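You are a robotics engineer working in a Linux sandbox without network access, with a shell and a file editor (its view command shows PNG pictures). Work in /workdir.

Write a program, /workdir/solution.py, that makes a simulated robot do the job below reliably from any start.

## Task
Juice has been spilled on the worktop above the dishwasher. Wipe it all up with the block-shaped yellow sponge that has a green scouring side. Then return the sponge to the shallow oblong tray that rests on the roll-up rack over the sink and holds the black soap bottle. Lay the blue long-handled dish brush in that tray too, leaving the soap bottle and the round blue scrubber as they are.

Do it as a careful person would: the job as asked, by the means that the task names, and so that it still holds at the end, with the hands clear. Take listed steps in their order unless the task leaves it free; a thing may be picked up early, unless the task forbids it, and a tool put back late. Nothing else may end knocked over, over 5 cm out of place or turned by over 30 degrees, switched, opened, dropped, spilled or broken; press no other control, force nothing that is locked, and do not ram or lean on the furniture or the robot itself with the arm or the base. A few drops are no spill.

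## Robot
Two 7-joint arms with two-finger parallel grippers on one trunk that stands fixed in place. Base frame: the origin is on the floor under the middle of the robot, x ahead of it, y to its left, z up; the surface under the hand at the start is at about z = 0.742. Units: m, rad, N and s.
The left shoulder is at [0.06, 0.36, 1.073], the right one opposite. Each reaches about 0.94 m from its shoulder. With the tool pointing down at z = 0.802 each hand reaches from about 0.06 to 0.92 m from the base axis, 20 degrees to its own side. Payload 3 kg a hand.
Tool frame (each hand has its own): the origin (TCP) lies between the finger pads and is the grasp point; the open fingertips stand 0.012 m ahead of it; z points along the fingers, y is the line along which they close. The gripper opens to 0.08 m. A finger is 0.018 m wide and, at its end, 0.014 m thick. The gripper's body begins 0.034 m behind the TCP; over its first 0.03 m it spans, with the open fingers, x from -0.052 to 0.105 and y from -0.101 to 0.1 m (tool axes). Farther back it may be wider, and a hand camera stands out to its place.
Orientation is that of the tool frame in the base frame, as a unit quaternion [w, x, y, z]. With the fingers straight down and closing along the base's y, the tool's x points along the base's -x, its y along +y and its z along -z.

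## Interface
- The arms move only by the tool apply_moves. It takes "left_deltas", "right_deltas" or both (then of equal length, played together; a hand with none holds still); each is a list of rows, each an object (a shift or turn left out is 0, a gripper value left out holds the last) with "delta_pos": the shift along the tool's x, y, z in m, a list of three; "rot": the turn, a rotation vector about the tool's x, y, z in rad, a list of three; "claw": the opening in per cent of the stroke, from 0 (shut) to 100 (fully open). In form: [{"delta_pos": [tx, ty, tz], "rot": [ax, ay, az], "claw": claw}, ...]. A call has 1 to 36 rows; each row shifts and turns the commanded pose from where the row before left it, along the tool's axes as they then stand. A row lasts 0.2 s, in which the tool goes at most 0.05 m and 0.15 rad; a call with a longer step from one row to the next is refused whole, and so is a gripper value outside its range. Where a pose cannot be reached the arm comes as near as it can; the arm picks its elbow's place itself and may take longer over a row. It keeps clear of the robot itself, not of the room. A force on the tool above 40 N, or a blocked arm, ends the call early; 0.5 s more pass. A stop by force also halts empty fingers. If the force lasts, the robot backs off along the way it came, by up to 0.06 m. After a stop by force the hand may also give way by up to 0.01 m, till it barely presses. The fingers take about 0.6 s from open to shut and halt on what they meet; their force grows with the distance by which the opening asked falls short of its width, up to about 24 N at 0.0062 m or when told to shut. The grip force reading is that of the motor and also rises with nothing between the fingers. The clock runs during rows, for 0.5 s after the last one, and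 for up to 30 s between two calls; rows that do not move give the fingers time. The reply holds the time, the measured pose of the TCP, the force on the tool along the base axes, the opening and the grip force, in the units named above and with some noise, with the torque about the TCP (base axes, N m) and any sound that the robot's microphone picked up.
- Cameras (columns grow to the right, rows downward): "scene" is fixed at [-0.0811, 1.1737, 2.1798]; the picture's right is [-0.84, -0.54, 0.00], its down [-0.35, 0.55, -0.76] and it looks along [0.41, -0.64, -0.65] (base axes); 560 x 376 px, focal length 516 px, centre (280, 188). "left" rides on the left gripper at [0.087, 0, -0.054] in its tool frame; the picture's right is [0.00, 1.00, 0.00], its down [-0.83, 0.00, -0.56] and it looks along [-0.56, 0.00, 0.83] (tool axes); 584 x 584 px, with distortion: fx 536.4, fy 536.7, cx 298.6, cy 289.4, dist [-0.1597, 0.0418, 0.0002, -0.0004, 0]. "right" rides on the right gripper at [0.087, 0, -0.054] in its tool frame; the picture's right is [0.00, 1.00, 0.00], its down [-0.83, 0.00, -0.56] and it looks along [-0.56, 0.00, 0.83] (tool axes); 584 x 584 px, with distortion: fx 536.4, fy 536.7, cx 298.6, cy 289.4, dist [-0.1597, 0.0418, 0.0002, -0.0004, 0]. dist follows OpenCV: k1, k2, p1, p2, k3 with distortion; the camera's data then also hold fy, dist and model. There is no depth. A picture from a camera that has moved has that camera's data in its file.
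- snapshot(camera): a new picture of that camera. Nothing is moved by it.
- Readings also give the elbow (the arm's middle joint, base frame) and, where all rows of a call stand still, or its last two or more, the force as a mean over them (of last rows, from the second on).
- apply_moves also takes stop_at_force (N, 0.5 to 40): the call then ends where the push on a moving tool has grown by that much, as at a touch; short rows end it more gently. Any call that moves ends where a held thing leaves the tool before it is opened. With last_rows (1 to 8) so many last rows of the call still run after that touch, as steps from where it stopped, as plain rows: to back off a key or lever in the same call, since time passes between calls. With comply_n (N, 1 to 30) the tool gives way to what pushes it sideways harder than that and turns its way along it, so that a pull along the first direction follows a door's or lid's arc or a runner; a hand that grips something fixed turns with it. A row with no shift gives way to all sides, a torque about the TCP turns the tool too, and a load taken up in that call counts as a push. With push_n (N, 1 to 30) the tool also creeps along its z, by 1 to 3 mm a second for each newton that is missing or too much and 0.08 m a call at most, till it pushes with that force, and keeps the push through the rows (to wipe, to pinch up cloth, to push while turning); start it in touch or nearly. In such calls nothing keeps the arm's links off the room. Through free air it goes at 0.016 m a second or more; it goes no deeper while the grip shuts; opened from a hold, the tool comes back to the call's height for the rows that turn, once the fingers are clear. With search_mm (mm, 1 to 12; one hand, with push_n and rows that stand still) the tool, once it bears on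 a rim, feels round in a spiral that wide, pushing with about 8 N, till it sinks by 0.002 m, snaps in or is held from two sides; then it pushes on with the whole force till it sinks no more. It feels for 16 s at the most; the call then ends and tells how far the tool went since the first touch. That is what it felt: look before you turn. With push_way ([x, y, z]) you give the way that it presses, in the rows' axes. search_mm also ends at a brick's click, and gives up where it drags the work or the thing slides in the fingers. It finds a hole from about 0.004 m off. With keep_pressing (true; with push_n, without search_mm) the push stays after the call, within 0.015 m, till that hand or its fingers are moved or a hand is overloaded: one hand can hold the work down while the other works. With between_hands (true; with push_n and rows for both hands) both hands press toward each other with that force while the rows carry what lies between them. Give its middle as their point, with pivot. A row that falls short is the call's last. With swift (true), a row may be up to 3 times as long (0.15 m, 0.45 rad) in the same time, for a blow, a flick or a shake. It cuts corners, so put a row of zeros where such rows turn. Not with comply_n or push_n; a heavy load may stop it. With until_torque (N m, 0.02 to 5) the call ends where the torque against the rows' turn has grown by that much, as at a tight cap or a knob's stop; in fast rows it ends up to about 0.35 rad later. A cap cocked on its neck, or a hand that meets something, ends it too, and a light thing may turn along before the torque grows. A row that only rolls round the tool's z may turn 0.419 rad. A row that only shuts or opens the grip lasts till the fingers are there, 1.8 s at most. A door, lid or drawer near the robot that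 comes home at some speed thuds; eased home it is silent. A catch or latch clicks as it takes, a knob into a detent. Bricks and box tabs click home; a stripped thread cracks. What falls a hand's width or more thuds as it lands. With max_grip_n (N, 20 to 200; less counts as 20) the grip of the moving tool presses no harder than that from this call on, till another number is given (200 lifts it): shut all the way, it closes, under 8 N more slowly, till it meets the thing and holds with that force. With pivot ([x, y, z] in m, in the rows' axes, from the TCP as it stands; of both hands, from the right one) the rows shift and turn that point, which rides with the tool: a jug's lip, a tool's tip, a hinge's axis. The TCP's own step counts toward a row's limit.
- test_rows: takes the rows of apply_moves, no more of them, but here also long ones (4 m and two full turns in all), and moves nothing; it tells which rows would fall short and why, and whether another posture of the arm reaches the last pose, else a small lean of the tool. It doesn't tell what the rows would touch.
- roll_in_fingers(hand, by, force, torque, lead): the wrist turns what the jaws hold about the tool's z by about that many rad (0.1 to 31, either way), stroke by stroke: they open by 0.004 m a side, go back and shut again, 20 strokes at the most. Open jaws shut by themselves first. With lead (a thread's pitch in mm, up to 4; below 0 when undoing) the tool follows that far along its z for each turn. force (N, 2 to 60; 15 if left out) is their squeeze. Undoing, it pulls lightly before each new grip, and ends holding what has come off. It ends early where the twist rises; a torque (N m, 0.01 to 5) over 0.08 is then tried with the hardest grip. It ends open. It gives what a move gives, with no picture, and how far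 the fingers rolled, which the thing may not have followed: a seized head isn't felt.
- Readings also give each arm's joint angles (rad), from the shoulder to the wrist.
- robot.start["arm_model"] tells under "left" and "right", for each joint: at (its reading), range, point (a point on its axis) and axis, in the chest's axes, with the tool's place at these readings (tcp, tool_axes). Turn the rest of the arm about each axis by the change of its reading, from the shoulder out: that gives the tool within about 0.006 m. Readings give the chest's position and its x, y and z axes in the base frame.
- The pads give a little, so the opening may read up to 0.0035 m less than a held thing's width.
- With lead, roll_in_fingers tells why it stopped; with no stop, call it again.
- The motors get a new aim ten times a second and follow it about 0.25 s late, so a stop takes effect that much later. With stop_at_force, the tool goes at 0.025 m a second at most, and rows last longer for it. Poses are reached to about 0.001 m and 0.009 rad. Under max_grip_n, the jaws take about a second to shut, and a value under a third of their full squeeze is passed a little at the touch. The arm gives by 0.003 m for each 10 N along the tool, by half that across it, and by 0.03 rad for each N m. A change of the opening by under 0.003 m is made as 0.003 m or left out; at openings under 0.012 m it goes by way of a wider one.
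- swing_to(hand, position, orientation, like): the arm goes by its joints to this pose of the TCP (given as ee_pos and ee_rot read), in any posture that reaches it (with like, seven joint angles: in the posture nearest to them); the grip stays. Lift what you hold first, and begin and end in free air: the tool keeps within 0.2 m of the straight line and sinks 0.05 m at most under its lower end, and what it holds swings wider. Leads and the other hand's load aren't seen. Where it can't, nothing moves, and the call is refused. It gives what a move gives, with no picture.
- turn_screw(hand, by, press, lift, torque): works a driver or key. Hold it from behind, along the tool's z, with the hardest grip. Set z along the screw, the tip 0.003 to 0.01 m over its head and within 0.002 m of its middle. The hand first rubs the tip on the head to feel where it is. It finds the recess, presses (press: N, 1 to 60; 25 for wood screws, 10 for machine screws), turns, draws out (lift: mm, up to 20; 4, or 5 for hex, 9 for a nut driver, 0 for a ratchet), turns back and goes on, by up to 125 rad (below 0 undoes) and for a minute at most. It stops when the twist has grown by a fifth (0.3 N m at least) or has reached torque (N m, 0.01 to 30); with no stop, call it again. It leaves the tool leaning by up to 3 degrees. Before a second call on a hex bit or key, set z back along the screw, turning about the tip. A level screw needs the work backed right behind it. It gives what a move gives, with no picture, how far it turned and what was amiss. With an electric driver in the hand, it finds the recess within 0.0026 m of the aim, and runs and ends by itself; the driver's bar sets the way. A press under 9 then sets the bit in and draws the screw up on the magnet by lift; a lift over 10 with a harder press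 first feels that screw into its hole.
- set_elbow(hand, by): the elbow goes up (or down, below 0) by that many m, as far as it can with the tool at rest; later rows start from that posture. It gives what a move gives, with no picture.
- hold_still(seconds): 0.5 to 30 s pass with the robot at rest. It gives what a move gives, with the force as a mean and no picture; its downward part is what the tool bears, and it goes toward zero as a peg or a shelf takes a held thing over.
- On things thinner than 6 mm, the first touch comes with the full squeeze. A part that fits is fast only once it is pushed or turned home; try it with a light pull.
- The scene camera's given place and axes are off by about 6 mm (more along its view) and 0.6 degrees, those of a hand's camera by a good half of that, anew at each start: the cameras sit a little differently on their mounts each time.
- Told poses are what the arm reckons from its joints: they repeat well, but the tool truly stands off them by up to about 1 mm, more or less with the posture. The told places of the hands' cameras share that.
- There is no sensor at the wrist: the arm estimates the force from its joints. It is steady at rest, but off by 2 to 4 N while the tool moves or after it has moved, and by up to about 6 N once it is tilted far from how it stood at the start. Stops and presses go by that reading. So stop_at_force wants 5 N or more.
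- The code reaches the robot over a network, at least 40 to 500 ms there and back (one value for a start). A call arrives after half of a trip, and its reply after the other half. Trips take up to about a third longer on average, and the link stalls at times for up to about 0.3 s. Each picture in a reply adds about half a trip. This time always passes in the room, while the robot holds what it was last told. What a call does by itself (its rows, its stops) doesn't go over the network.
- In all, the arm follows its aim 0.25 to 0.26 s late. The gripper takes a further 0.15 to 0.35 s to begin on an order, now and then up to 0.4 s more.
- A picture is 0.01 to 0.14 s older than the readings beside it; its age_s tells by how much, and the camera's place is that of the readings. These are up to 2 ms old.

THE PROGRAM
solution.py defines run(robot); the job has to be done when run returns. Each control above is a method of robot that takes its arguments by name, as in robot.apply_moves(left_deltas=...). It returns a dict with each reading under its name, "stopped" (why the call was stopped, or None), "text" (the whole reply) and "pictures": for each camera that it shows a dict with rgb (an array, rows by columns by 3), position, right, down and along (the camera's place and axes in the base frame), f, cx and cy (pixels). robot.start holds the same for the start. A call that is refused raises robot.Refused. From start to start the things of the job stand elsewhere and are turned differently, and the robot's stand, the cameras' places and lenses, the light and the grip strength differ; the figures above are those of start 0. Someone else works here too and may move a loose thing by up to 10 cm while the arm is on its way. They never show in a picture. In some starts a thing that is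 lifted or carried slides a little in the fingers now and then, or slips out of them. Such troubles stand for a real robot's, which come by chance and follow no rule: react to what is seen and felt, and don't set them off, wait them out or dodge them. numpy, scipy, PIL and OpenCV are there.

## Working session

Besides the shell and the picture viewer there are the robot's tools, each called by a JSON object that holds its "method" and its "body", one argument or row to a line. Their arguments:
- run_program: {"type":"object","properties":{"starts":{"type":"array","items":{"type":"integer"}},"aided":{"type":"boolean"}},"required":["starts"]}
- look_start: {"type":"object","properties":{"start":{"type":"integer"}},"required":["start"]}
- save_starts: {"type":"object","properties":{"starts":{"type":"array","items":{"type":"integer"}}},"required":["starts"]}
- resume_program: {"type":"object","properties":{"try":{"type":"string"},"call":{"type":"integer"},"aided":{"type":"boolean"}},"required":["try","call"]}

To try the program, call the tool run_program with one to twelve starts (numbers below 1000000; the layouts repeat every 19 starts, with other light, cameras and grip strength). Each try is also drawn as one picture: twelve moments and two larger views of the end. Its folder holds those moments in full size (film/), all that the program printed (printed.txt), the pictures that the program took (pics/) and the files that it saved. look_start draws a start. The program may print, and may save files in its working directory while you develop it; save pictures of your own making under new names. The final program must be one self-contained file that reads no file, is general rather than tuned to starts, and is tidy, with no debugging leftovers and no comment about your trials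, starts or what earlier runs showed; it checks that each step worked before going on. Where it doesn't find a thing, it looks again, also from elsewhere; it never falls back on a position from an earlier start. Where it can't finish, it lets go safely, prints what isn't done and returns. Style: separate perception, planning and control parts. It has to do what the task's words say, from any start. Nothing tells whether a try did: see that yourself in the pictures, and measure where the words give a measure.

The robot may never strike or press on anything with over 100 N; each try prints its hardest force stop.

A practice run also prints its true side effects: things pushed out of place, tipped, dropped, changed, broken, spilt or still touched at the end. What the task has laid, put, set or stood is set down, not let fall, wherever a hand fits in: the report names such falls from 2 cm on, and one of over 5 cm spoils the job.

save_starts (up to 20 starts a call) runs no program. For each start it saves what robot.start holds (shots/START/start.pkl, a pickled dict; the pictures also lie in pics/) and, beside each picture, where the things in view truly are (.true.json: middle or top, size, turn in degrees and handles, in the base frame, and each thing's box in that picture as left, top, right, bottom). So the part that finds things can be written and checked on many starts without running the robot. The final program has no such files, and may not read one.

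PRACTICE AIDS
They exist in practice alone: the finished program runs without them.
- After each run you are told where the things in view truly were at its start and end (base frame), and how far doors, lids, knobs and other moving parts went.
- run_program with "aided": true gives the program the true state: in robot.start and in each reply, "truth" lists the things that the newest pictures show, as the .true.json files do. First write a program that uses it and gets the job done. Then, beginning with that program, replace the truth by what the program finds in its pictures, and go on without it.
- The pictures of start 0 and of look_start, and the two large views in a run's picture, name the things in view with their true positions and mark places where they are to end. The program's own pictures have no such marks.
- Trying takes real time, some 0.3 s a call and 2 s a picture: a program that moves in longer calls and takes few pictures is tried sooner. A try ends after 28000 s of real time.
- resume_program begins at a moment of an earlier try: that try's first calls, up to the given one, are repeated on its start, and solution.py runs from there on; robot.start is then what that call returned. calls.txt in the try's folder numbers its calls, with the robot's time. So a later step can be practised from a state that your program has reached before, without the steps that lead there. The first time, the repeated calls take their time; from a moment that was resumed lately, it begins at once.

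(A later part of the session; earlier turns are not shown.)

{"method": "run_program", "body": {
  "starts": [194,195,203,208,190,191,192,193,196,197,198,199],
  "aided": true
}}

```text
start 194: the program ran to its end; ended at 207 s after 130 calls; force stops 0; side effects: none; picture: runs/016_start194/film.png
truly, at the start (base frame, m): sponge middle [0.53, 0.4, 0.929]; sponge tray top [0.707, -0.103, 0.932], turned -90.0 degrees; dish brush middle [0.681, 0.113, 0.94], turned 130.0 degrees; rack rod middle [0.653, -0.117, 0.925], turned to -0.0 degrees (shut 0.0, open 42.0); rack rod middle [0.653, -0.102, 0.925], turned to -0.0 degrees (shut 0.0, open 42.0); rack rod middle [0.653, -0.132, 0.925], turned to 0.0 degrees (shut 0.0, open 42.0); rack rod middle [0.653, -0.087, 0.925], turned to 0.0 degrees (shut 0.0, open 42.0); rack rod middle [0.653, -0.147, 0.925], turned to -0.0 degrees (shut 0.0, open 42.0); rack rod middle [0.653, -0.072, 0.925], turned to 0.0 degrees (shut 0.0, open 42.0); scrubber grip middle [0.728, -0.088, 1.0], turned -78.0 degrees; rack rod middle [0.653, -0.162, 0.925], turned to 0.0 degrees (shut 0.0, open 42.0); rack rod middle [0.653, -0.057, 0.925], turned to 0.0 degrees (shut 0.0, open 42.0); rack rod middle [0.653, -0.178, 0.925], turned to -0.0 degrees (shut 0.0, open 42.0); rack rod middle [0.653, -0.042, 0.925], turned to -0.0 degrees (shut 0.0, open 42.0); rack rod middle [0.653, -0.193, 0.925], turned to -0.0 degrees (shut 0.0, open 42.0); rack rod middle [0.653, -0.027, 0.925], turned to -0.0 degrees (shut 0.0, open 42.0)
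truly, at the end (base frame, m): sponge middle [0.602, -0.078, 0.946]; dish brush middle [0.658, -0.153, 0.958], turned 176.0 degrees; roll-up drying rack middle [0.653, -0.238, 0.924], turned -90.0 degrees; rack rod middle [0.653, -0.193, 0.925], turned to -0.0 degrees (shut 0.0, open 42.0); rack rod middle [0.653, -0.178, 0.925], turned to -0.0 degrees (shut 0.0, open 42.0)
truly, parts that move: rack rod turns from 0 (shut) to 42 (open) degrees: -0 at the start, -0 to -0 on the way, 0 at the end; rack rod turns from 0 (shut) to 42 (open) degrees: -0 at the start, -0 to -0 on the way, -0 at the end; rack rod turns from 0 (shut) to 42 (open) degrees: 0 at the start, 0 to 0 on the way, -0 at the end; rack rod turns from 0 (shut) to 42 (open) degrees: 0 at the start, 0 to 0 on the way, -0 at the end; rack rod turns from 0 (shut) to 42 (open) degrees: -0 at the start, -0 to -0 on the way, -0 at the end; rack rod turns from 0 (shut) to 42 (open) degrees: 0 at the start, 0 to 0 on the way, 0 at the end; rack rod turns from 0 (shut) to 42 (open) degrees: 0 at the start, 0 to 0 on the way, 0 at the end; rack rod turns from 0 (shut) to 42 (open) degrees: 0 at the start, 0 to 0 on the way, 0 at the end
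done: the juice is wiped up, the sponge and the brush lie in the tray

start 195: the program ran to its end; ended at 246 s after 155 calls; force stops 0; side effects: none; picture: runs/016_start195/film.png
truly, at the start (base frame, m): sponge middle [0.53, 0.35, 0.929]; sponge tray top [0.707, -0.153, 0.932], turned -90.0 degrees; dish brush middle [0.713, 0.136, 0.94], turned 121.0 degrees; rack rod middle [0.653, -0.197, 0.925], turned to -0.0 degrees (shut 0.0, open 42.0); rack rod middle [0.653, -0.212, 0.925], turned to 0.0 degrees (shut 0.0, open 42.0); rack rod middle [0.653, -0.182, 0.925], turned to 0.0 degrees (shut 0.0, open 42.0); scrubber grip middle [0.728, -0.138, 1.0], turned -78.0 degrees; rack rod middle [0.653, -0.228, 0.925], turned to -0.0 degrees (shut 0.0, open 42.0); rack rod middle [0.653, -0.167, 0.925], turned to -0.0 degrees (shut 0.0, open 42.0); rack rod middle [0.653, -0.243, 0.925], turned to -0.0 degrees (shut 0.0, open 42.0); rack rod middle [0.653, -0.152, 0.925], turned to -0.0 degrees (shut 0.0, open 42.0); rack rod middle [0.653, -0.137, 0.925], turned to 0.0 degrees (shut 0.0, open 42.0); rack rod middle [0.653, -0.122, 0.925], turned to 0.0 degrees (shut 0.0, open 42.0); rack rod middle [0.653, -0.107, 0.925], turned to 0.0 degrees (shut 0.0, open 42.0); roll-up drying rack middle [0.653, -0.288, 0.924], turned -90.0 degrees; pull-down spray head middle [0.691, -0.456, 1.174], slid to -0.0 (shut 0.0, open 0.058)
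truly, at the end (base frame, m): sponge middle [0.6, -0.13, 0.946]; sponge tray top [0.707, -0.156, 0.932], turned -90.0 degrees; dish brush middle [0.647, -0.201, 0.948], turned 177.0 degrees; pull-down spray head middle [0.691, -0.456, 1.174], slid to -0.0 (shut 0.0, open 0.058); roll-up drying rack middle [0.653, -0.288, 0.924], turned -90.0 degrees; tap spout middle [0.813, -0.456, 1.251], turned to 0.0 degrees (shut 0.0, open 35.0); rack rod middle [0.653, -0.243, 0.925], turned to -0.0 degrees (shut 0.0, open 42.0); rack rod middle [0.653, -0.228, 0.925], turned to 0.0 degrees (shut 0.0, open 42.0); rack rod middle [0.653, -0.212, 0.925], turned to 0.0 degrees (shut 0.0, open 42.0); rack rod middle [0.653, -0.197, 0.925], turned to 0.0 degrees (shut 0.0, open 42.0); paper towel roll middle [0.816, 0.562, 1.062], turned -90.0 degrees; rack rod middle [0.653, -0.182, 0.925], turned to 0.0 degrees (shut 0.0, open 42.0); rack rod middle [0.653, -0.167, 0.925], turned to -0.0 degrees (shut 0.0, open 42.0)
truly, parts that move: rack rod turns from 0 (shut) to 42 (open) degrees: -0 at the start, -0 to -0 on the way, 0 at the end; rack rod turns from 0 (shut) to 42 (open) degrees: 0 at the start, 0 to 0 on the way, 0 at the end; rack rod turns from 0 (shut) to 42 (open) degrees: 0 at the start, 0 to 0 on the way, 0 at the end; rack rod turns from 0 (shut) to 42 (open) degrees: -0 at the start, -0 to -0 on the way, 0 at the end; rack rod turns from 0 (shut) to 42 (open) degrees: -0 at the start, -0 to -0 on the way, -0 at the end; rack rod turns from 0 (shut) to 42 (open) degrees: -0 at the start, -0 to -0 on the way, -0 at the end; rack rod turns from 0 (shut) to 42 (open) degrees: -0 at the start, -0 to -0 on the way, 0 at the end; rack rod turns from 0 (shut) to 42 (open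) degrees: 0 at the start, 0 to 0 on the way, -0 at the end
trying again: the left arm was stopped in row 4 (left hand): the held thing left the tool; the commanded pose is now the measured one
done: the juice is wiped up, the sponge and the brush lie in the tray

start 203: the program ran to its end; ended at 204 s after 127 calls; force stops 0; side effects: none; picture: runs/016_start203/film.png
truly, at the start (base frame, m): sponge middle [0.48, 0.3, 0.929]; dish brush middle [0.681, 0.233, 0.94], turned -140.0 degrees; scrubber grip middle [0.678, -0.188, 1.0], turned -78.0 degrees; pot scrubber middle [0.678, -0.188, 0.953]; sponge tray middle [0.657, -0.203, 0.938], turned -88.0 degrees; rack rod middle [0.603, -0.217, 0.925], turned to -0.0 degrees (shut 0.0, open 42.0); rack rod middle [0.603, -0.202, 0.925], turned to -0.0 degrees (shut 0.0, open 42.0); rack rod middle [0.603, -0.232, 0.925], turned to 0.0 degrees (shut 0.0, open 42.0); rack rod middle [0.603, -0.187, 0.925], turned to 0.0 degrees (shut 0.0, open 42.0); rack rod middle [0.603, -0.247, 0.925], turned to -0.0 degrees (shut 0.0, open 42.0); dish soap bottle middle [0.792, -0.21, 1.027], turned -90.0 degrees; rack rod middle [0.603, -0.172, 0.925], turned to 0.0 degrees (shut 0.0, open 42.0); rack rod middle [0.603, -0.262, 0.925], turned to 0.0 degrees (shut 0.0, open 42.0); rack rod middle [0.603, -0.157, 0.925], turned to 0.0 degrees (shut 0.0, open 42.0); rack rod middle [0.603, -0.278, 0.925], turned to -0.0 degrees (shut 0.0, open 42.0); rack rod middle [0.603, -0.142, 0.925], turned to -0.0 degrees (shut 0.0, open 42.0)
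truly, at the end (base frame, m): sponge middle [0.545, -0.184, 0.946]; sponge tray top [0.657, -0.203, 0.932], turned -90.0 degrees; dish brush middle [0.608, -0.258, 0.958], turned 177.0 degrees; pull-down spray head middle [0.641, -0.506, 1.174], slid to -0.0 (shut 0.0, open 0.058); roll-up drying rack middle [0.603, -0.338, 0.924], turned -90.0 degrees; tap spout middle [0.763, -0.506, 1.251], turned to 0.0 degrees (shut 0.0, open 35.0); rack rod middle [0.603, -0.293, 0.925], turned to -0.0 degrees (shut 0.0, open 42.0); rack rod middle [0.603, -0.278, 0.925], turned to -0.0 degrees (shut 0.0, open 42.0); rack rod middle [0.603, -0.262, 0.925], turned to 0.0 degrees (shut 0.0, open 42.0); rack rod middle [0.603, -0.247, 0.925], turned to -0.0 degrees (shut 0.0, open 42.0); paper towel roll middle [0.766, 0.512, 1.062], turned -90.0 degrees; rack rod middle [0.603, -0.232, 0.925], turned to -0.0 degrees (shut 0.0, open 42.0); rack rod middle [0.603, -0.217, 0.925], turned to 0.0 degrees (shut 0.0, open 42.0); rack rod middle [0.603, -0.202, 0.925], turned to -0.0 degrees (shut 0.0, open 42.0); rack rod middle [0.603, -0.187, 0.925], turned to -0.0 degrees (shut 0.0, open 42.0); scrubber grip middle [0.678, -0.188, 1.0], turned -78.0 degrees
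truly, parts that move: rack rod turns from 0 (shut) to 42 (open) degrees: -0 at the start, -0 to -0 on the way, 0 at the end; rack rod turns from 0 (shut) to 42 (open) degrees: -0 at the start, -0 to -0 on the way, -0 at the end; rack rod turns from 0 (shut) to 42 (open) degrees: 0 at the start, 0 to 0 on the way, -0 at the end; rack rod turns from 0 (shut) to 42 (open) degrees: 0 at the start, 0 to 0 on the way, -0 at the end; rack rod turns from 0 (shut) to 42 (open) degrees: -0 at the start, -0 to -0 on the way, -0 at the end; rack rod turns from 0 (shut) to 42 (open) degrees: 0 at the start, 0 to 0 on the way, 0 at the end; rack rod turns from 0 (shut) to 42 (open) degrees: 0 at the start, 0 to 0 on the way, 0 at the end; rack rod turns from 0 (shut) to 42 (open) degrees: 0 at the start, 0 to 0 on the way, 0 at the end
done: the juice is wiped up, the sponge and the brush lie in the tray

start 208: the program ran to its end; ended at 333 s after 202 calls; force stops 0; side effects: none; picture: runs/016_start208/film.png
truly, at the start (base frame, m): sponge middle [0.58, 0.3, 0.929]; sponge tray top [0.757, -0.203, 0.932], turned -90.0 degrees; dish brush middle [0.714, 0.303, 0.94], turned -93.0 degrees; scrubber grip middle [0.778, -0.188, 1.0], turned -78.0 degrees; rack rod middle [0.703, -0.202, 0.925], turned to -0.0 degrees (shut 0.0, open 42.0); rack rod middle [0.703, -0.217, 0.925], turned to -0.0 degrees (shut 0.0, open 42.0); rack rod middle [0.703, -0.187, 0.925], turned to 0.0 degrees (shut 0.0, open 42.0); rack rod middle [0.703, -0.232, 0.925], turned to 0.0 degrees (shut 0.0, open 42.0); rack rod middle [0.703, -0.172, 0.925], turned to 0.0 degrees (shut 0.0, open 42.0); rack rod middle [0.703, -0.247, 0.925], turned to -0.0 degrees (shut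 0.0, open 42.0); rack rod middle [0.703, -0.157, 0.925], turned to 0.0 degrees (shut 0.0, open 42.0); rack rod middle [0.703, -0.262, 0.925], turned to 0.0 degrees (shut 0.0, open 42.0); rack rod middle [0.703, -0.142, 0.925], turned to -0.0 degrees (shut 0.0, open 42.0); soap pump middle [0.892, -0.216, 1.147], slid to -0.0 (shut 0.0, open 0.011); rack rod middle [0.703, -0.278, 0.925], turned to -0.0 degrees (shut 0.0, open 42.0); pot scrubber middle [0.778, -0.188, 0.953]
truly, at the end (base frame, m): sponge middle [0.651, -0.207, 0.946]; dish brush middle [0.436, -0.151, 0.937], turned -145.0 degrees; pull-down spray head middle [0.741, -0.506, 1.174], slid to -0.0 (shut 0.0, open 0.058); roll-up drying rack middle [0.713, -0.357, 0.924], turned -85.0 degrees; rack rod middle [0.71, -0.313, 0.925], turned to -0.0 degrees (shut 0.0, open 42.0); rack rod middle [0.708, -0.297, 0.925], turned to 0.0 degrees (shut 0.0, open 42.0); rack rod middle [0.707, -0.282, 0.925], turned to 0.0 degrees (shut 0.0, open 42.0); rack rod middle [0.706, -0.267, 0.925], turned to -0.0 degrees (shut 0.0, open 42.0); rack rod middle [0.705, -0.252, 0.925], turned to 0.0 degrees (shut 0.0, open 42.0); rack rod middle [0.704, -0.237, 0.925], turned to -0.0 degrees (shut 0.0, open 42.0); rack rod middle [0.702, -0.222, 0.925], turned to 0.0 degrees (shut 0.0, open 42.0)
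truly, parts that move: rack rod turns from 0 (shut) to 42 (open) degrees: -0 at the start, -0 to -0 on the way, 0 at the end; rack rod turns from 0 (shut) to 42 (open) degrees: -0 at the start, -0 to -0 on the way, -0 at the end; rack rod turns from 0 (shut) to 42 (open) degrees: 0 at the start, 0 to 0 on the way, 0 at the end; rack rod turns from 0 (shut) to 42 (open) degrees: 0 at the start, 0 to 0 on the way, -0 at the end; rack rod turns from 0 (shut) to 42 (open) degrees: 0 at the start, 0 to 0 on the way, 0 at the end; rack rod turns from 0 (shut) to 42 (open) degrees: -0 at the start, -0 to -0 on the way, -0 at the end; rack rod turns from 0 (shut) to 42 (open) degrees: 0 at the start, 0 to 0 on the way, 0 at the end; rack rod turns from 0 (shut) to 42 (open) degrees: 0 at the start, 0 to 0 on the way, 0 at the end
trying again: the left arm was stopped in row 9 (left hand): the held thing left the tool; the commanded pose is now the measured one
trying again: the right arm was stopped in row 11 (right hand): the held thing left the tool; the commanded pose is now the measured one
trying again: the dish brush has left the fingers
while setting down: the right arm was stopped in row 3 (right hand): the held thing left the tool; the commanded pose is now the measured one
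done: the juice is wiped up, the sponge and the brush lie in the tray

start 190: the program ran to its end; ended at 190 s after 130 calls; force stops 0; side effects: none; picture: runs/016_start190/film.png
truly, at the start (base frame, m): sponge middle [0.58, 0.35, 0.929]; sponge tray top [0.757, -0.153, 0.932], turned -90.0 degrees; dish brush middle [0.769, 0.334, 0.94], turned -159.0 degrees; rack rod middle [0.703, -0.122, 0.925], turned to 0.0 degrees (shut 0.0, open 42.0); rack rod middle [0.703, -0.107, 0.925], turned to 0.0 degrees (shut 0.0, open 42.0); rack rod middle [0.703, -0.137, 0.925], turned to 0.0 degrees (shut 0.0, open 42.0); rack rod middle [0.703, -0.092, 0.925], turned to -0.0 degrees (shut 0.0, open 42.0); rack rod middle [0.703, -0.152, 0.925], turned to -0.0 degrees (shut 0.0, open 42.0); rack rod middle [0.703, -0.077, 0.925], turned to -0.0 degrees (shut 0.0, open 42.0); rack rod middle [0.703, -0.167, 0.925], turned to -0.0 degrees (shut 0.0, open 42.0); rack rod middle [0.703, -0.061, 0.925], turned to 0.0 degrees (shut 0.0, open 42.0); rack rod middle [0.703, -0.182, 0.925], turned to 0.0 degrees (shut 0.0, open 42.0); rack rod middle [0.703, -0.046, 0.925], turned to -0.0 degrees (shut 0.0, open 42.0); scrubber grip middle [0.778, -0.138, 1.0], turned -78.0 degrees; rack rod middle [0.703, -0.197, 0.925], turned to -0.0 degrees (shut 0.0, open 42.0); rack rod middle [0.703, -0.212, 0.925], turned to 0.0 degrees (shut 0.0, open 42.0)
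truly, at the end (base frame, m): sponge middle [0.647, -0.132, 0.946]; dish brush middle [0.709, -0.209, 0.958], turned 175.0 degrees; pull-down spray head middle [0.741, -0.456, 1.174], slid to -0.0 (shut 0.0, open 0.058); roll-up drying rack middle [0.703, -0.288, 0.924], turned -90.0 degrees; rack rod middle [0.703, -0.243, 0.925], turned to -0.0 degrees (shut 0.0, open 42.0); rack rod middle [0.703, -0.228, 0.925], turned to -0.0 degrees (shut 0.0, open 42.0); tap spout middle [0.863, -0.456, 1.251], turned to 0.0 degrees (shut 0.0, open 35.0)
truly, parts that move: rack rod turns from 0 (shut) to 42 (open) degrees: 0 at the start, 0 to 0 on the way, 0 at the end; rack rod turns from 0 (shut) to 42 (open) degrees: 0 at the start, 0 to 0 on the way, 0 at the end; rack rod turns from 0 (shut) to 42 (open) degrees: 0 at the start, 0 to 0 on the way, -0 at the end; rack rod turns from 0 (shut) to 42 (open) degrees: -0 at the start, -0 to -0 on the way, -0 at the end; rack rod turns from 0 (shut) to 42 (open) degrees: -0 at the start, -0 to -0 on the way, -0 at the end; rack rod turns from 0 (shut) to 42 (open) degrees: -0 at the start, -0 to -0 on the way, -0 at the end; rack rod turns from 0 (shut) to 42 (open) degrees: -0 at the start, -0 to -0 on the way, -0 at the end; rack rod turns from 0 (shut) to 42 (open) degrees: 0 at the start, 0 to 0 on the way, 0 at the end
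done: the juice is wiped up, the sponge and the brush lie in the tray

start 191: the program ran to its end; ended at 188 s after 127 calls; force stops 0; side effects: none; picture: runs/016_start191/film.png
truly, at the start (base frame, m): sponge middle [0.58, 0.3, 0.929]; sponge tray top [0.757, -0.203, 0.932], turned -90.0 degrees; dish brush middle [0.84, 0.295, 0.94], turned -139.0 degrees; pull-down spray head middle [0.741, -0.506, 1.174], slid to -0.0 (shut 0.0, open 0.058); scrubber grip middle [0.778, -0.188, 1.0], turned -78.0 degrees; rack rod middle [0.703, -0.278, 0.925], turned to -0.0 degrees (shut 0.0, open 42.0); rack rod middle [0.703, -0.262, 0.925], turned to 0.0 degrees (shut 0.0, open 42.0); rack rod middle [0.703, -0.293, 0.925], turned to -0.0 degrees (shut 0.0, open 42.0); soap pump middle [0.892, -0.216, 1.147], slid to -0.0 (shut 0.0, open 0.011); rack rod middle [0.703, -0.247, 0.925], turned to -0.0 degrees (shut 0.0, open 42.0); rack rod middle [0.703, -0.232, 0.925], turned to 0.0 degrees (shut 0.0, open 42.0); rack rod middle [0.703, -0.217, 0.925], turned to -0.0 degrees (shut 0.0, open 42.0); roll-up drying rack middle [0.703, -0.338, 0.924], turned -90.0 degrees; rack rod middle [0.703, -0.202, 0.925], turned to -0.0 degrees (shut 0.0, open 42.0); rack rod middle [0.703, -0.187, 0.925], turned to 0.0 degrees (shut 0.0, open 42.0); pot scrubber middle [0.778, -0.188, 0.953]
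truly, at the end (base frame, m): sponge middle [0.643, -0.181, 0.946]; dish brush middle [0.699, -0.261, 0.958], turned 174.0 degrees; pull-down spray head middle [0.741, -0.506, 1.174], slid to -0.0 (shut 0.0, open 0.058); roll-up drying rack middle [0.703, -0.338, 0.924], turned -90.0 degrees; rack rod middle [0.703, -0.293, 0.925], turned to -0.0 degrees (shut 0.0, open 42.0); rack rod middle [0.703, -0.278, 0.925], turned to -0.0 degrees (shut 0.0, open 42.0); rack rod middle [0.703, -0.262, 0.925], turned to 0.0 degrees (shut 0.0, open 42.0); rack rod middle [0.703, -0.247, 0.925], turned to -0.0 degrees (shut 0.0, open 42.0); rack rod middle [0.703, -0.232, 0.925], turned to -0.0 degrees (shut 0.0, open 42.0)
truly, parts that move: pull-down spray head slides from 0 (shut) to 58 (open) mm: -0 at the start, -0 to -0 on the way, -0 at the end; rack rod turns from 0 (shut) to 42 (open) degrees: -0 at the start, -0 to -0 on the way, -0 at the end; rack rod turns from 0 (shut) to 42 (open) degrees: 0 at the start, 0 to 0 on the way, 0 at the end; rack rod turns from 0 (shut) to 42 (open) degrees: -0 at the start, -0 to -0 on the way, -0 at the end; soap pump slides from 0 (shut) to 11 (open) mm: -0 at the start, -0 to -0 on the way, -0 at the end; rack rod turns from 0 (shut) to 42 (open) degrees: -0 at the start, -0 to -0 on the way, -0 at the end; rack rod turns from 0 (shut) to 42 (open) degrees: 0 at the start, 0 to 0 on the way, -0 at the end; rack rod turns from 0 (shut) to 42 (open) degrees: -0 at the start, -0 to -0 on the way, 0 at the end
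done: the juice is wiped up, the sponge and the brush lie in the tray

start 192: the program ran to its end; ended at 239 s after 162 calls; force stops 0; side effects: none; picture: runs/016_start192/film.png
truly, at the start (base frame, m): sponge middle [0.53, 0.4, 0.929]; dish brush middle [0.637, 0.463, 0.94], turned -87.0 degrees; soap pump middle [0.842, -0.116, 1.147], slid to -0.0 (shut 0.0, open 0.011); scrubber grip middle [0.728, -0.088, 1.0], turned -78.0 degrees; pot scrubber middle [0.728, -0.088, 0.953]; rack rod middle [0.653, -0.117, 0.925], turned to -0.0 degrees (shut 0.0, open 42.0); rack rod middle [0.653, -0.132, 0.925], turned to 0.0 degrees (shut 0.0, open 42.0); rack rod middle [0.653, -0.102, 0.925], turned to -0.0 degrees (shut 0.0, open 42.0); rack rod middle [0.653, -0.147, 0.925], turned to -0.0 degrees (shut 0.0, open 42.0); rack rod middle [0.653, -0.087, 0.925], turned to 0.0 degrees (shut 0.0, open 42.0); rack rod middle [0.653, -0.162, 0.925], turned to 0.0 degrees (shut 0.0, open 42.0); sponge tray middle [0.707, -0.103, 0.938], turned -88.0 degrees; rack rod middle [0.653, -0.072, 0.925], turned to 0.0 degrees (shut 0.0, open 42.0); rack rod middle [0.653, -0.178, 0.925], turned to -0.0 degrees (shut 0.0, open 42.0); rack rod middle [0.653, -0.057, 0.925], turned to 0.0 degrees (shut 0.0, open 42.0); rack rod middle [0.653, -0.193, 0.925], turned to -0.0 degrees (shut 0.0, open 42.0)
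truly, at the end (base frame, m): sponge middle [0.594, -0.081, 0.946]; dish brush middle [0.656, -0.159, 0.958], turned 175.0 degrees; pull-down spray head middle [0.691, -0.406, 1.174], slid to -0.0 (shut 0.0, open 0.058); tap spout middle [0.813, -0.406, 1.251], turned to 0.0 degrees (shut 0.0, open 35.0); roll-up drying rack middle [0.653, -0.238, 0.924], turned -90.0 degrees; rack rod middle [0.653, -0.193, 0.925], turned to -0.0 degrees (shut 0.0, open 42.0); rack rod middle [0.653, -0.178, 0.925], turned to -0.0 degrees (shut 0.0, open 42.0)
truly, parts that move: soap pump slides from 0 (shut) to 11 (open) mm: -0 at the start, -0 to -0 on the way, -0 at the end; rack rod turns from 0 (shut) to 42 (open) degrees: -0 at the start, -0 to -0 on the way, 0 at the end; rack rod turns from 0 (shut) to 42 (open) degrees: 0 at the start, 0 to 0 on the way, -0 at the end; rack rod turns from 0 (shut) to 42 (open) degrees: -0 at the start, -0 to -0 on the way, -0 at the end; rack rod turns from 0 (shut) to 42 (open) degrees: -0 at the start, -0 to -0 on the way, -0 at the end; rack rod turns from 0 (shut) to 42 (open) degrees: 0 at the start, 0 to 0 on the way, -0 at the end; rack rod turns from 0 (shut) to 42 (open) degrees: 0 at the start, 0 to 0 on the way, 0 at the end; rack rod turns from 0 (shut) to 42 (open) degrees: 0 at the start, 0 to 0 on the way, 0 at the end
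trying again: the left arm was stopped in row 4 (left hand): the held thing left the tool; the commanded pose is now the measured one
trying again: the left arm was stopped in row 4 (left hand): the held thing left the tool; the commanded pose is now the measured one
done: the juice is wiped up, the sponge and the brush lie in the tray

start 193: the program ran to its end; ended at 224 s after 143 calls; force stops 0; side effects: none; picture: runs/016_start193/film.png
truly, at the start (base frame, m): sponge middle [0.58, 0.3, 0.929]; sponge tray top [0.757, -0.203, 0.932], turned -90.0 degrees; dish brush middle [0.721, 0.192, 0.94], turned 108.0 degrees; pull-down spray head middle [0.741, -0.506, 1.174], slid to -0.0 (shut 0.0, open 0.058); scrubber grip middle [0.778, -0.188, 1.0], turned -78.0 degrees; soap pump middle [0.892, -0.216, 1.147], slid to -0.0 (shut 0.0, open 0.011); rack rod middle [0.703, -0.247, 0.925], turned to -0.0 degrees (shut 0.0, open 42.0); rack rod middle [0.703, -0.262, 0.925], turned to 0.0 degrees (shut 0.0, open 42.0); rack rod middle [0.703, -0.232, 0.925], turned to 0.0 degrees (shut 0.0, open 42.0); rack rod middle [0.703, -0.278, 0.925], turned to -0.0 degrees (shut 0.0, open 42.0); rack rod middle [0.703, -0.217, 0.925], turned to -0.0 degrees (shut 0.0, open 42.0); rack rod middle [0.703, -0.293, 0.925], turned to -0.0 degrees (shut 0.0, open 42.0); rack rod middle [0.703, -0.202, 0.925], turned to -0.0 degrees (shut 0.0, open 42.0); rack rod middle [0.703, -0.187, 0.925], turned to 0.0 degrees (shut 0.0, open 42.0); rack rod middle [0.703, -0.172, 0.925], turned to 0.0 degrees (shut 0.0, open 42.0); roll-up drying rack middle [0.703, -0.338, 0.924], turned -90.0 degrees
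truly, at the end (base frame, m): sponge middle [0.712, 0.017, 0.929]; dish brush middle [0.864, 0.18, 0.931], turned 74.0 degrees; pull-down spray head middle [0.741, -0.506, 1.174], slid to -0.0 (shut 0.0, open 0.058); roll-up drying rack middle [0.703, -0.338, 0.924], turned -90.0 degrees; rack rod middle [0.703, -0.293, 0.925], turned to -0.0 degrees (shut 0.0, open 42.0); rack rod middle [0.703, -0.278, 0.925], turned to -0.0 degrees (shut 0.0, open 42.0); rack rod middle [0.703, -0.262, 0.925], turned to 0.0 degrees (shut 0.0, open 42.0); rack rod middle [0.703, -0.247, 0.925], turned to -0.0 degrees (shut 0.0, open 42.0); rack rod middle [0.703, -0.232, 0.925], turned to -0.0 degrees (shut 0.0, open 42.0)
truly, parts that move: pull-down spray head slides from 0 (shut) to 58 (open) mm: -0 at the start, -0 to -0 on the way, -0 at the end; soap pump slides from 0 (shut) to 11 (open) mm: -0 at the start, -0 to -0 on the way, -0 at the end; rack rod turns from 0 (shut) to 42 (open) degrees: -0 at the start, -0 to -0 on the way, -0 at the end; rack rod turns from 0 (shut) to 42 (open) degrees: 0 at the start, 0 to 0 on the way, 0 at the end; rack rod turns from 0 (shut) to 42 (open) degrees: 0 at the start, 0 to 0 on the way, -0 at the end; rack rod turns from 0 (shut) to 42 (open) degrees: -0 at the start, -0 to -0 on the way, -0 at the end; rack rod turns from 0 (shut) to 42 (open) degrees: -0 at the start, -0 to -0 on the way, -0 at the end; rack rod turns from 0 (shut) to 42 (open) degrees: -0 at the start, -0 to -0 on the way, -0 at the end
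trying again: the left arm was stopped in row 4 (left hand): the held thing left the tool; the commanded pose is now the measured one
giving up: there is no safe way to move the dish brush
not done: laying the sponge in the tray; laying the dish brush in the tray

start 196: the program ran to its end; ended at 236 s after 153 calls; force stops 0; side effects: none; picture: runs/016_start196/film.png
truly, at the start (base frame, m): sponge middle [0.73, 0.35, 0.929]; sponge tray top [0.907, -0.153, 0.932], turned -90.0 degrees; dish brush middle [0.99, 0.18, 0.94], turned 173.0 degrees; dishwasher start button middle [0.496, 0.038, 0.866], slid to -0.0 (shut 0.0, open 0.002); rack rod middle [0.853, -0.152, 0.925], turned to -0.0 degrees (shut 0.0, open 42.0); rack rod middle [0.853, -0.137, 0.925], turned to 0.0 degrees (shut 0.0, open 42.0); rack rod middle [0.853, -0.167, 0.925], turned to -0.0 degrees (shut 0.0, open 42.0); rack rod middle [0.853, -0.122, 0.925], turned to 0.0 degrees (shut 0.0, open 42.0); rack rod middle [0.853, -0.182, 0.925], turned to 0.0 degrees (shut 0.0, open 42.0); rack rod middle [0.853, -0.107, 0.925], turned to 0.0 degrees (shut 0.0, open 42.0); rack rod middle [0.853, -0.197, 0.925], turned to -0.0 degrees (shut 0.0, open 42.0); rack rod middle [0.853, -0.092, 0.925], turned to -0.0 degrees (shut 0.0, open 42.0); rack rod middle [0.853, -0.212, 0.925], turned to 0.0 degrees (shut 0.0, open 42.0); rack rod middle [0.853, -0.077, 0.925], turned to -0.0 degrees (shut 0.0, open 42.0); rack rod middle [0.853, -0.228, 0.925], turned to -0.0 degrees (shut 0.0, open 42.0); rack rod middle [0.853, -0.061, 0.925], turned to 0.0 degrees (shut 0.0, open 42.0)
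truly, at the end (base frame, m): sponge middle [0.793, -0.132, 0.946]; dish brush middle [0.855, -0.209, 0.958], turned 177.0 degrees
truly, parts that move: dishwasher start button slides from 0 (shut) to 2 (open) mm: -0 at the start, -0 to -0 on the way, -0 at the end; rack rod turns from 0 (shut) to 42 (open) degrees: -0 at the start, -0 to -0 on the way, -0 at the end; rack rod turns from 0 (shut) to 42 (open) degrees: 0 at the start, 0 to 0 on the way, -0 at the end; rack rod turns from 0 (shut) to 42 (open) degrees: -0 at the start, -0 to -0 on the way, 0 at the end; rack rod turns from 0 (shut) to 42 (open) degrees: 0 at the start, 0 to 0 on the way, 0 at the end; rack rod turns from 0 (shut) to 42 (open) degrees: 0 at the start, 0 to 0 on the way, -0 at the end; rack rod turns from 0 (shut) to 42 (open) degrees: 0 at the start, 0 to 0 on the way, 0 at the end; rack rod turns from 0 (shut) to 42 (open) degrees: -0 at the start, -0 to -0 on the way, -0 at the end
done: the juice is wiped up, the sponge and the brush lie in the tray

start 197: the program ran to its end; ended at 505 s after 313 calls; force stops 0; side effects: none; picture: runs/016_start197/film.png
truly, at the start (base frame, m): sponge middle [0.58, 0.3, 0.929]; sponge tray top [0.757, -0.203, 0.932], turned -90.0 degrees; dish brush middle [0.755, 0.292, 0.94], turned -12.0 degrees; rack rod middle [0.703, -0.247, 0.925], turned to -0.0 degrees (shut 0.0, open 42.0); rack rod middle [0.703, -0.232, 0.925], turned to 0.0 degrees (shut 0.0, open 42.0); rack rod middle [0.703, -0.262, 0.925], turned to 0.0 degrees (shut 0.0, open 42.0); rack rod middle [0.703, -0.217, 0.925], turned to -0.0 degrees (shut 0.0, open 42.0); rack rod middle [0.703, -0.277, 0.925], turned to -0.0 degrees (shut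 0.0, open 42.0); rack rod middle [0.703, -0.202, 0.925], turned to -0.0 degrees (shut 0.0, open 42.0); rack rod middle [0.703, -0.293, 0.925], turned to -0.0 degrees (shut 0.0, open 42.0); rack rod middle [0.703, -0.187, 0.925], turned to 0.0 degrees (shut 0.0, open 42.0); rack rod middle [0.703, -0.172, 0.925], turned to 0.0 degrees (shut 0.0, open 42.0); rack rod middle [0.703, -0.157, 0.925], turned to 0.0 degrees (shut 0.0, open 42.0); roll-up drying rack middle [0.703, -0.338, 0.924], turned -90.0 degrees; rack rod middle [0.703, -0.142, 0.925], turned to -0.0 degrees (shut 0.0, open 42.0); rack rod middle [0.703, -0.126, 0.925], turned to -0.0 degrees (shut 0.0, open 42.0)
truly, at the end (base frame, m): sponge middle [0.649, -0.182, 0.946]; dish brush middle [0.73, 0.266, 0.931], turned -6.0 degrees; roll-up drying rack middle [0.703, -0.337, 0.924], turned -90.0 degrees; rack rod middle [0.703, -0.292, 0.925], turned to -0.0 degrees (shut 0.0, open 42.0); rack rod middle [0.703, -0.277, 0.925], turned to -0.0 degrees (shut 0.0, open 42.0); rack rod middle [0.703, -0.262, 0.925], turned to 0.0 degrees (shut 0.0, open 42.0); rack rod middle [0.703, -0.247, 0.925], turned to -0.0 degrees (shut 0.0, open 42.0); rack rod middle [0.703, -0.232, 0.925], turned to -0.0 degrees (shut 0.0, open 42.0); rack rod middle [0.703, -0.217, 0.925], turned to 0.0 degrees (shut 0.0, open 42.0)
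truly, parts that move: rack rod turns from 0 (shut) to 42 (open) degrees: -0 at the start, -0 to -0 on the way, -0 at the end; rack rod turns from 0 (shut) to 42 (open) degrees: 0 at the start, 0 to 0 on the way, -0 at the end; rack rod turns from 0 (shut) to 42 (open) degrees: 0 at the start, 0 to 0 on the way, 0 at the end; rack rod turns from 0 (shut) to 42 (open) degrees: -0 at the start, -0 to -0 on the way, 0 at the end; rack rod turns from 0 (shut) to 42 (open) degrees: -0 at the start, -0 to -0 on the way, -0 at the end; rack rod turns from 0 (shut) to 42 (open) degrees: -0 at the start, -0 to -0 on the way, 0 at the end; rack rod turns from 0 (shut) to 42 (open) degrees: -0 at the start, -0 to -0 on the way, -0 at the end; rack rod turns from 0 (shut) to 42 (open) degrees: 0 at the start, 0 to 0 on the way, 0 at the end
trying again: the left arm was stopped in row 3 (left hand): the held thing left the tool; the commanded pose is now the measured one
trying again: the left arm was stopped in row 12 (left hand): the held thing left the tool; the commanded pose is now the measured one
trying again: the left arm was stopped in row 3 (left hand): the held thing left the tool; the commanded pose is now the measured one
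giving up: the dish brush could not be laid in the tray
not done: laying the dish brush in the tray

start 198: the program ran to its end; ended at 189 s after 130 calls; force stops 0; side effects: none; picture: runs/016_start198/film.png
truly, at the start (base frame, m): sponge middle [0.58, 0.35, 0.929]; sponge tray top [0.757, -0.153, 0.932], turned -90.0 degrees; dish brush middle [0.759, 0.382, 0.94], turned -150.0 degrees; rack rod middle [0.703, -0.077, 0.925], turned to -0.0 degrees (shut 0.0, open 42.0); rack rod middle [0.703, -0.092, 0.925], turned to -0.0 degrees (shut 0.0, open 42.0); rack rod middle [0.703, -0.061, 0.925], turned to 0.0 degrees (shut 0.0, open 42.0); rack rod middle [0.703, -0.107, 0.925], turned to 0.0 degrees (shut 0.0, open 42.0); rack rod middle [0.703, -0.046, 0.925], turned to -0.0 degrees (shut 0.0, open 42.0); rack rod middle [0.703, -0.122, 0.925], turned to 0.0 degrees (shut 0.0, open 42.0); rack rod middle [0.703, -0.137, 0.925], turned to 0.0 degrees (shut 0.0, open 42.0); rack rod middle [0.703, -0.152, 0.925], turned to -0.0 degrees (shut 0.0, open 42.0); rack rod middle [0.703, -0.167, 0.925], turned to -0.0 degrees (shut 0.0, open 42.0); rack rod middle [0.703, -0.182, 0.925], turned to 0.0 degrees (shut 0.0, open 42.0); scrubber grip middle [0.778, -0.138, 1.0], turned -78.0 degrees; rack rod middle [0.703, -0.197, 0.925], turned to -0.0 degrees (shut 0.0, open 42.0); rack rod middle [0.703, -0.212, 0.925], turned to 0.0 degrees (shut 0.0, open 42.0)
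truly, at the end (base frame, m): sponge middle [0.652, -0.13, 0.946]; dish brush middle [0.706, -0.207, 0.958], turned 175.0 degrees; pull-down spray head middle [0.741, -0.456, 1.174], slid to -0.0 (shut 0.0, open 0.058); roll-up drying rack middle [0.703, -0.288, 0.924], turned -90.0 degrees; rack rod middle [0.703, -0.243, 0.925], turned to -0.0 degrees (shut 0.0, open 42.0); rack rod middle [0.703, -0.228, 0.925], turned to -0.0 degrees (shut 0.0, open 42.0); tap spout middle [0.863, -0.456, 1.251], turned to 0.0 degrees (shut 0.0, open 35.0)
truly, parts that move: rack rod turns from 0 (shut) to 42 (open) degrees: -0 at the start, -0 to -0 on the way, -0 at the end; rack rod turns from 0 (shut) to 42 (open) degrees: -0 at the start, -0 to -0 on the way, -0 at the end; rack rod turns from 0 (shut) to 42 (open) degrees: 0 at the start, 0 to 0 on the way, 0 at the end; rack rod turns from 0 (shut) to 42 (open) degrees: 0 at the start, 0 to 0 on the way, 0 at the end; rack rod turns from 0 (shut) to 42 (open) degrees: -0 at the start, -0 to -0 on the way, -0 at the end; rack rod turns from 0 (shut) to 42 (open) degrees: 0 at the start, 0 to 0 on the way, 0 at the end; rack rod turns from 0 (shut) to 42 (open) degrees: 0 at the start, 0 to 0 on the way, -0 at the end; rack rod turns from 0 (shut) to 42 (open) degrees: -0 at the start, -0 to -0 on the way, -0 at the end
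done: the juice is wiped up, the sponge and the brush lie in the tray

start 199: the program ran to its end; ended at 203 s after 138 calls; force stops 0; side effects: none; picture: runs/016_start199/film.png
truly, at the start (base frame, m): sponge middle [0.58, 0.3, 0.929]; sponge tray top [0.757, -0.203, 0.932], turned -90.0 degrees; dish brush middle [0.803, 0.222, 0.94], turned -157.0 degrees; rack rod middle [0.703, -0.187, 0.925], turned to 0.0 degrees (shut 0.0, open 42.0); rack rod middle [0.703, -0.172, 0.925], turned to 0.0 degrees (shut 0.0, open 42.0); scrubber grip middle [0.778, -0.188, 1.0], turned -78.0 degrees; rack rod middle [0.703, -0.202, 0.925], turned to -0.0 degrees (shut 0.0, open 42.0); rack rod middle [0.703, -0.157, 0.925], turned to 0.0 degrees (shut 0.0, open 42.0); rack rod middle [0.703, -0.217, 0.925], turned to -0.0 degrees (shut 0.0, open 42.0); rack rod middle [0.703, -0.142, 0.925], turned to -0.0 degrees (shut 0.0, open 42.0); rack rod middle [0.703, -0.232, 0.925], turned to 0.0 degrees (shut 0.0, open 42.0); rack rod middle [0.703, -0.127, 0.925], turned to -0.0 degrees (shut 0.0, open 42.0); rack rod middle [0.703, -0.247, 0.925], turned to -0.0 degrees (shut 0.0, open 42.0); rack rod middle [0.703, -0.111, 0.925], turned to 0.0 degrees (shut 0.0, open 42.0); rack rod middle [0.703, -0.262, 0.925], turned to 0.0 degrees (shut 0.0, open 42.0); rack rod middle [0.703, -0.096, 0.925], turned to -0.0 degrees (shut 0.0, open 42.0)
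truly, at the end (base frame, m): sponge middle [0.646, -0.181, 0.946]; dish brush middle [0.709, -0.268, 0.963], turned 168.0 degrees; roll-up drying rack middle [0.703, -0.338, 0.924], turned -90.0 degrees; rack rod middle [0.703, -0.293, 0.925], turned to -0.0 degrees (shut 0.0, open 42.0); rack rod middle [0.703, -0.278, 0.925], turned to -0.0 degrees (shut 0.0, open 42.0); rack rod middle [0.703, -0.262, 0.925], turned to 0.0 degrees (shut 0.0, open 42.0); rack rod middle [0.703, -0.247, 0.925], turned to -0.0 degrees (shut 0.0, open 42.0); rack rod middle [0.703, -0.232, 0.925], turned to -0.0 degrees (shut 0.0, open 42.0); rack rod middle [0.703, -0.217, 0.925], turned to 0.0 degrees (shut 0.0, open 42.0)
truly, parts that move: rack rod turns from 0 (shut) to 42 (open) degrees: 0 at the start, 0 to 0 on the way, 0 at the end; rack rod turns from 0 (shut) to 42 (open) degrees: 0 at the start, 0 to 0 on the way, -0 at the end; rack rod turns from 0 (shut) to 42 (open) degrees: -0 at the start, -0 to -0 on the way, -0 at the end; rack rod turns from 0 (shut) to 42 (open) degrees: 0 at the start, 0 to 0 on the way, 0 at the end; rack rod turns from 0 (shut) to 42 (open) degrees: -0 at the start, -0 to -0 on the way, 0 at the end; rack rod turns from 0 (shut) to 42 (open) degrees: -0 at the start, -0 to -0 on the way, -0 at the end; rack rod turns from 0 (shut) to 42 (open) degrees: 0 at the start, 0 to 0 on the way, -0 at the end; rack rod turns from 0 (shut) to 42 (open) degrees: -0 at the start, -0 to -0 on the way, -0 at the end
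trying again: the dish brush is not where it was
done: the juice is wiped up, the sponge and the brush lie in the tray
```

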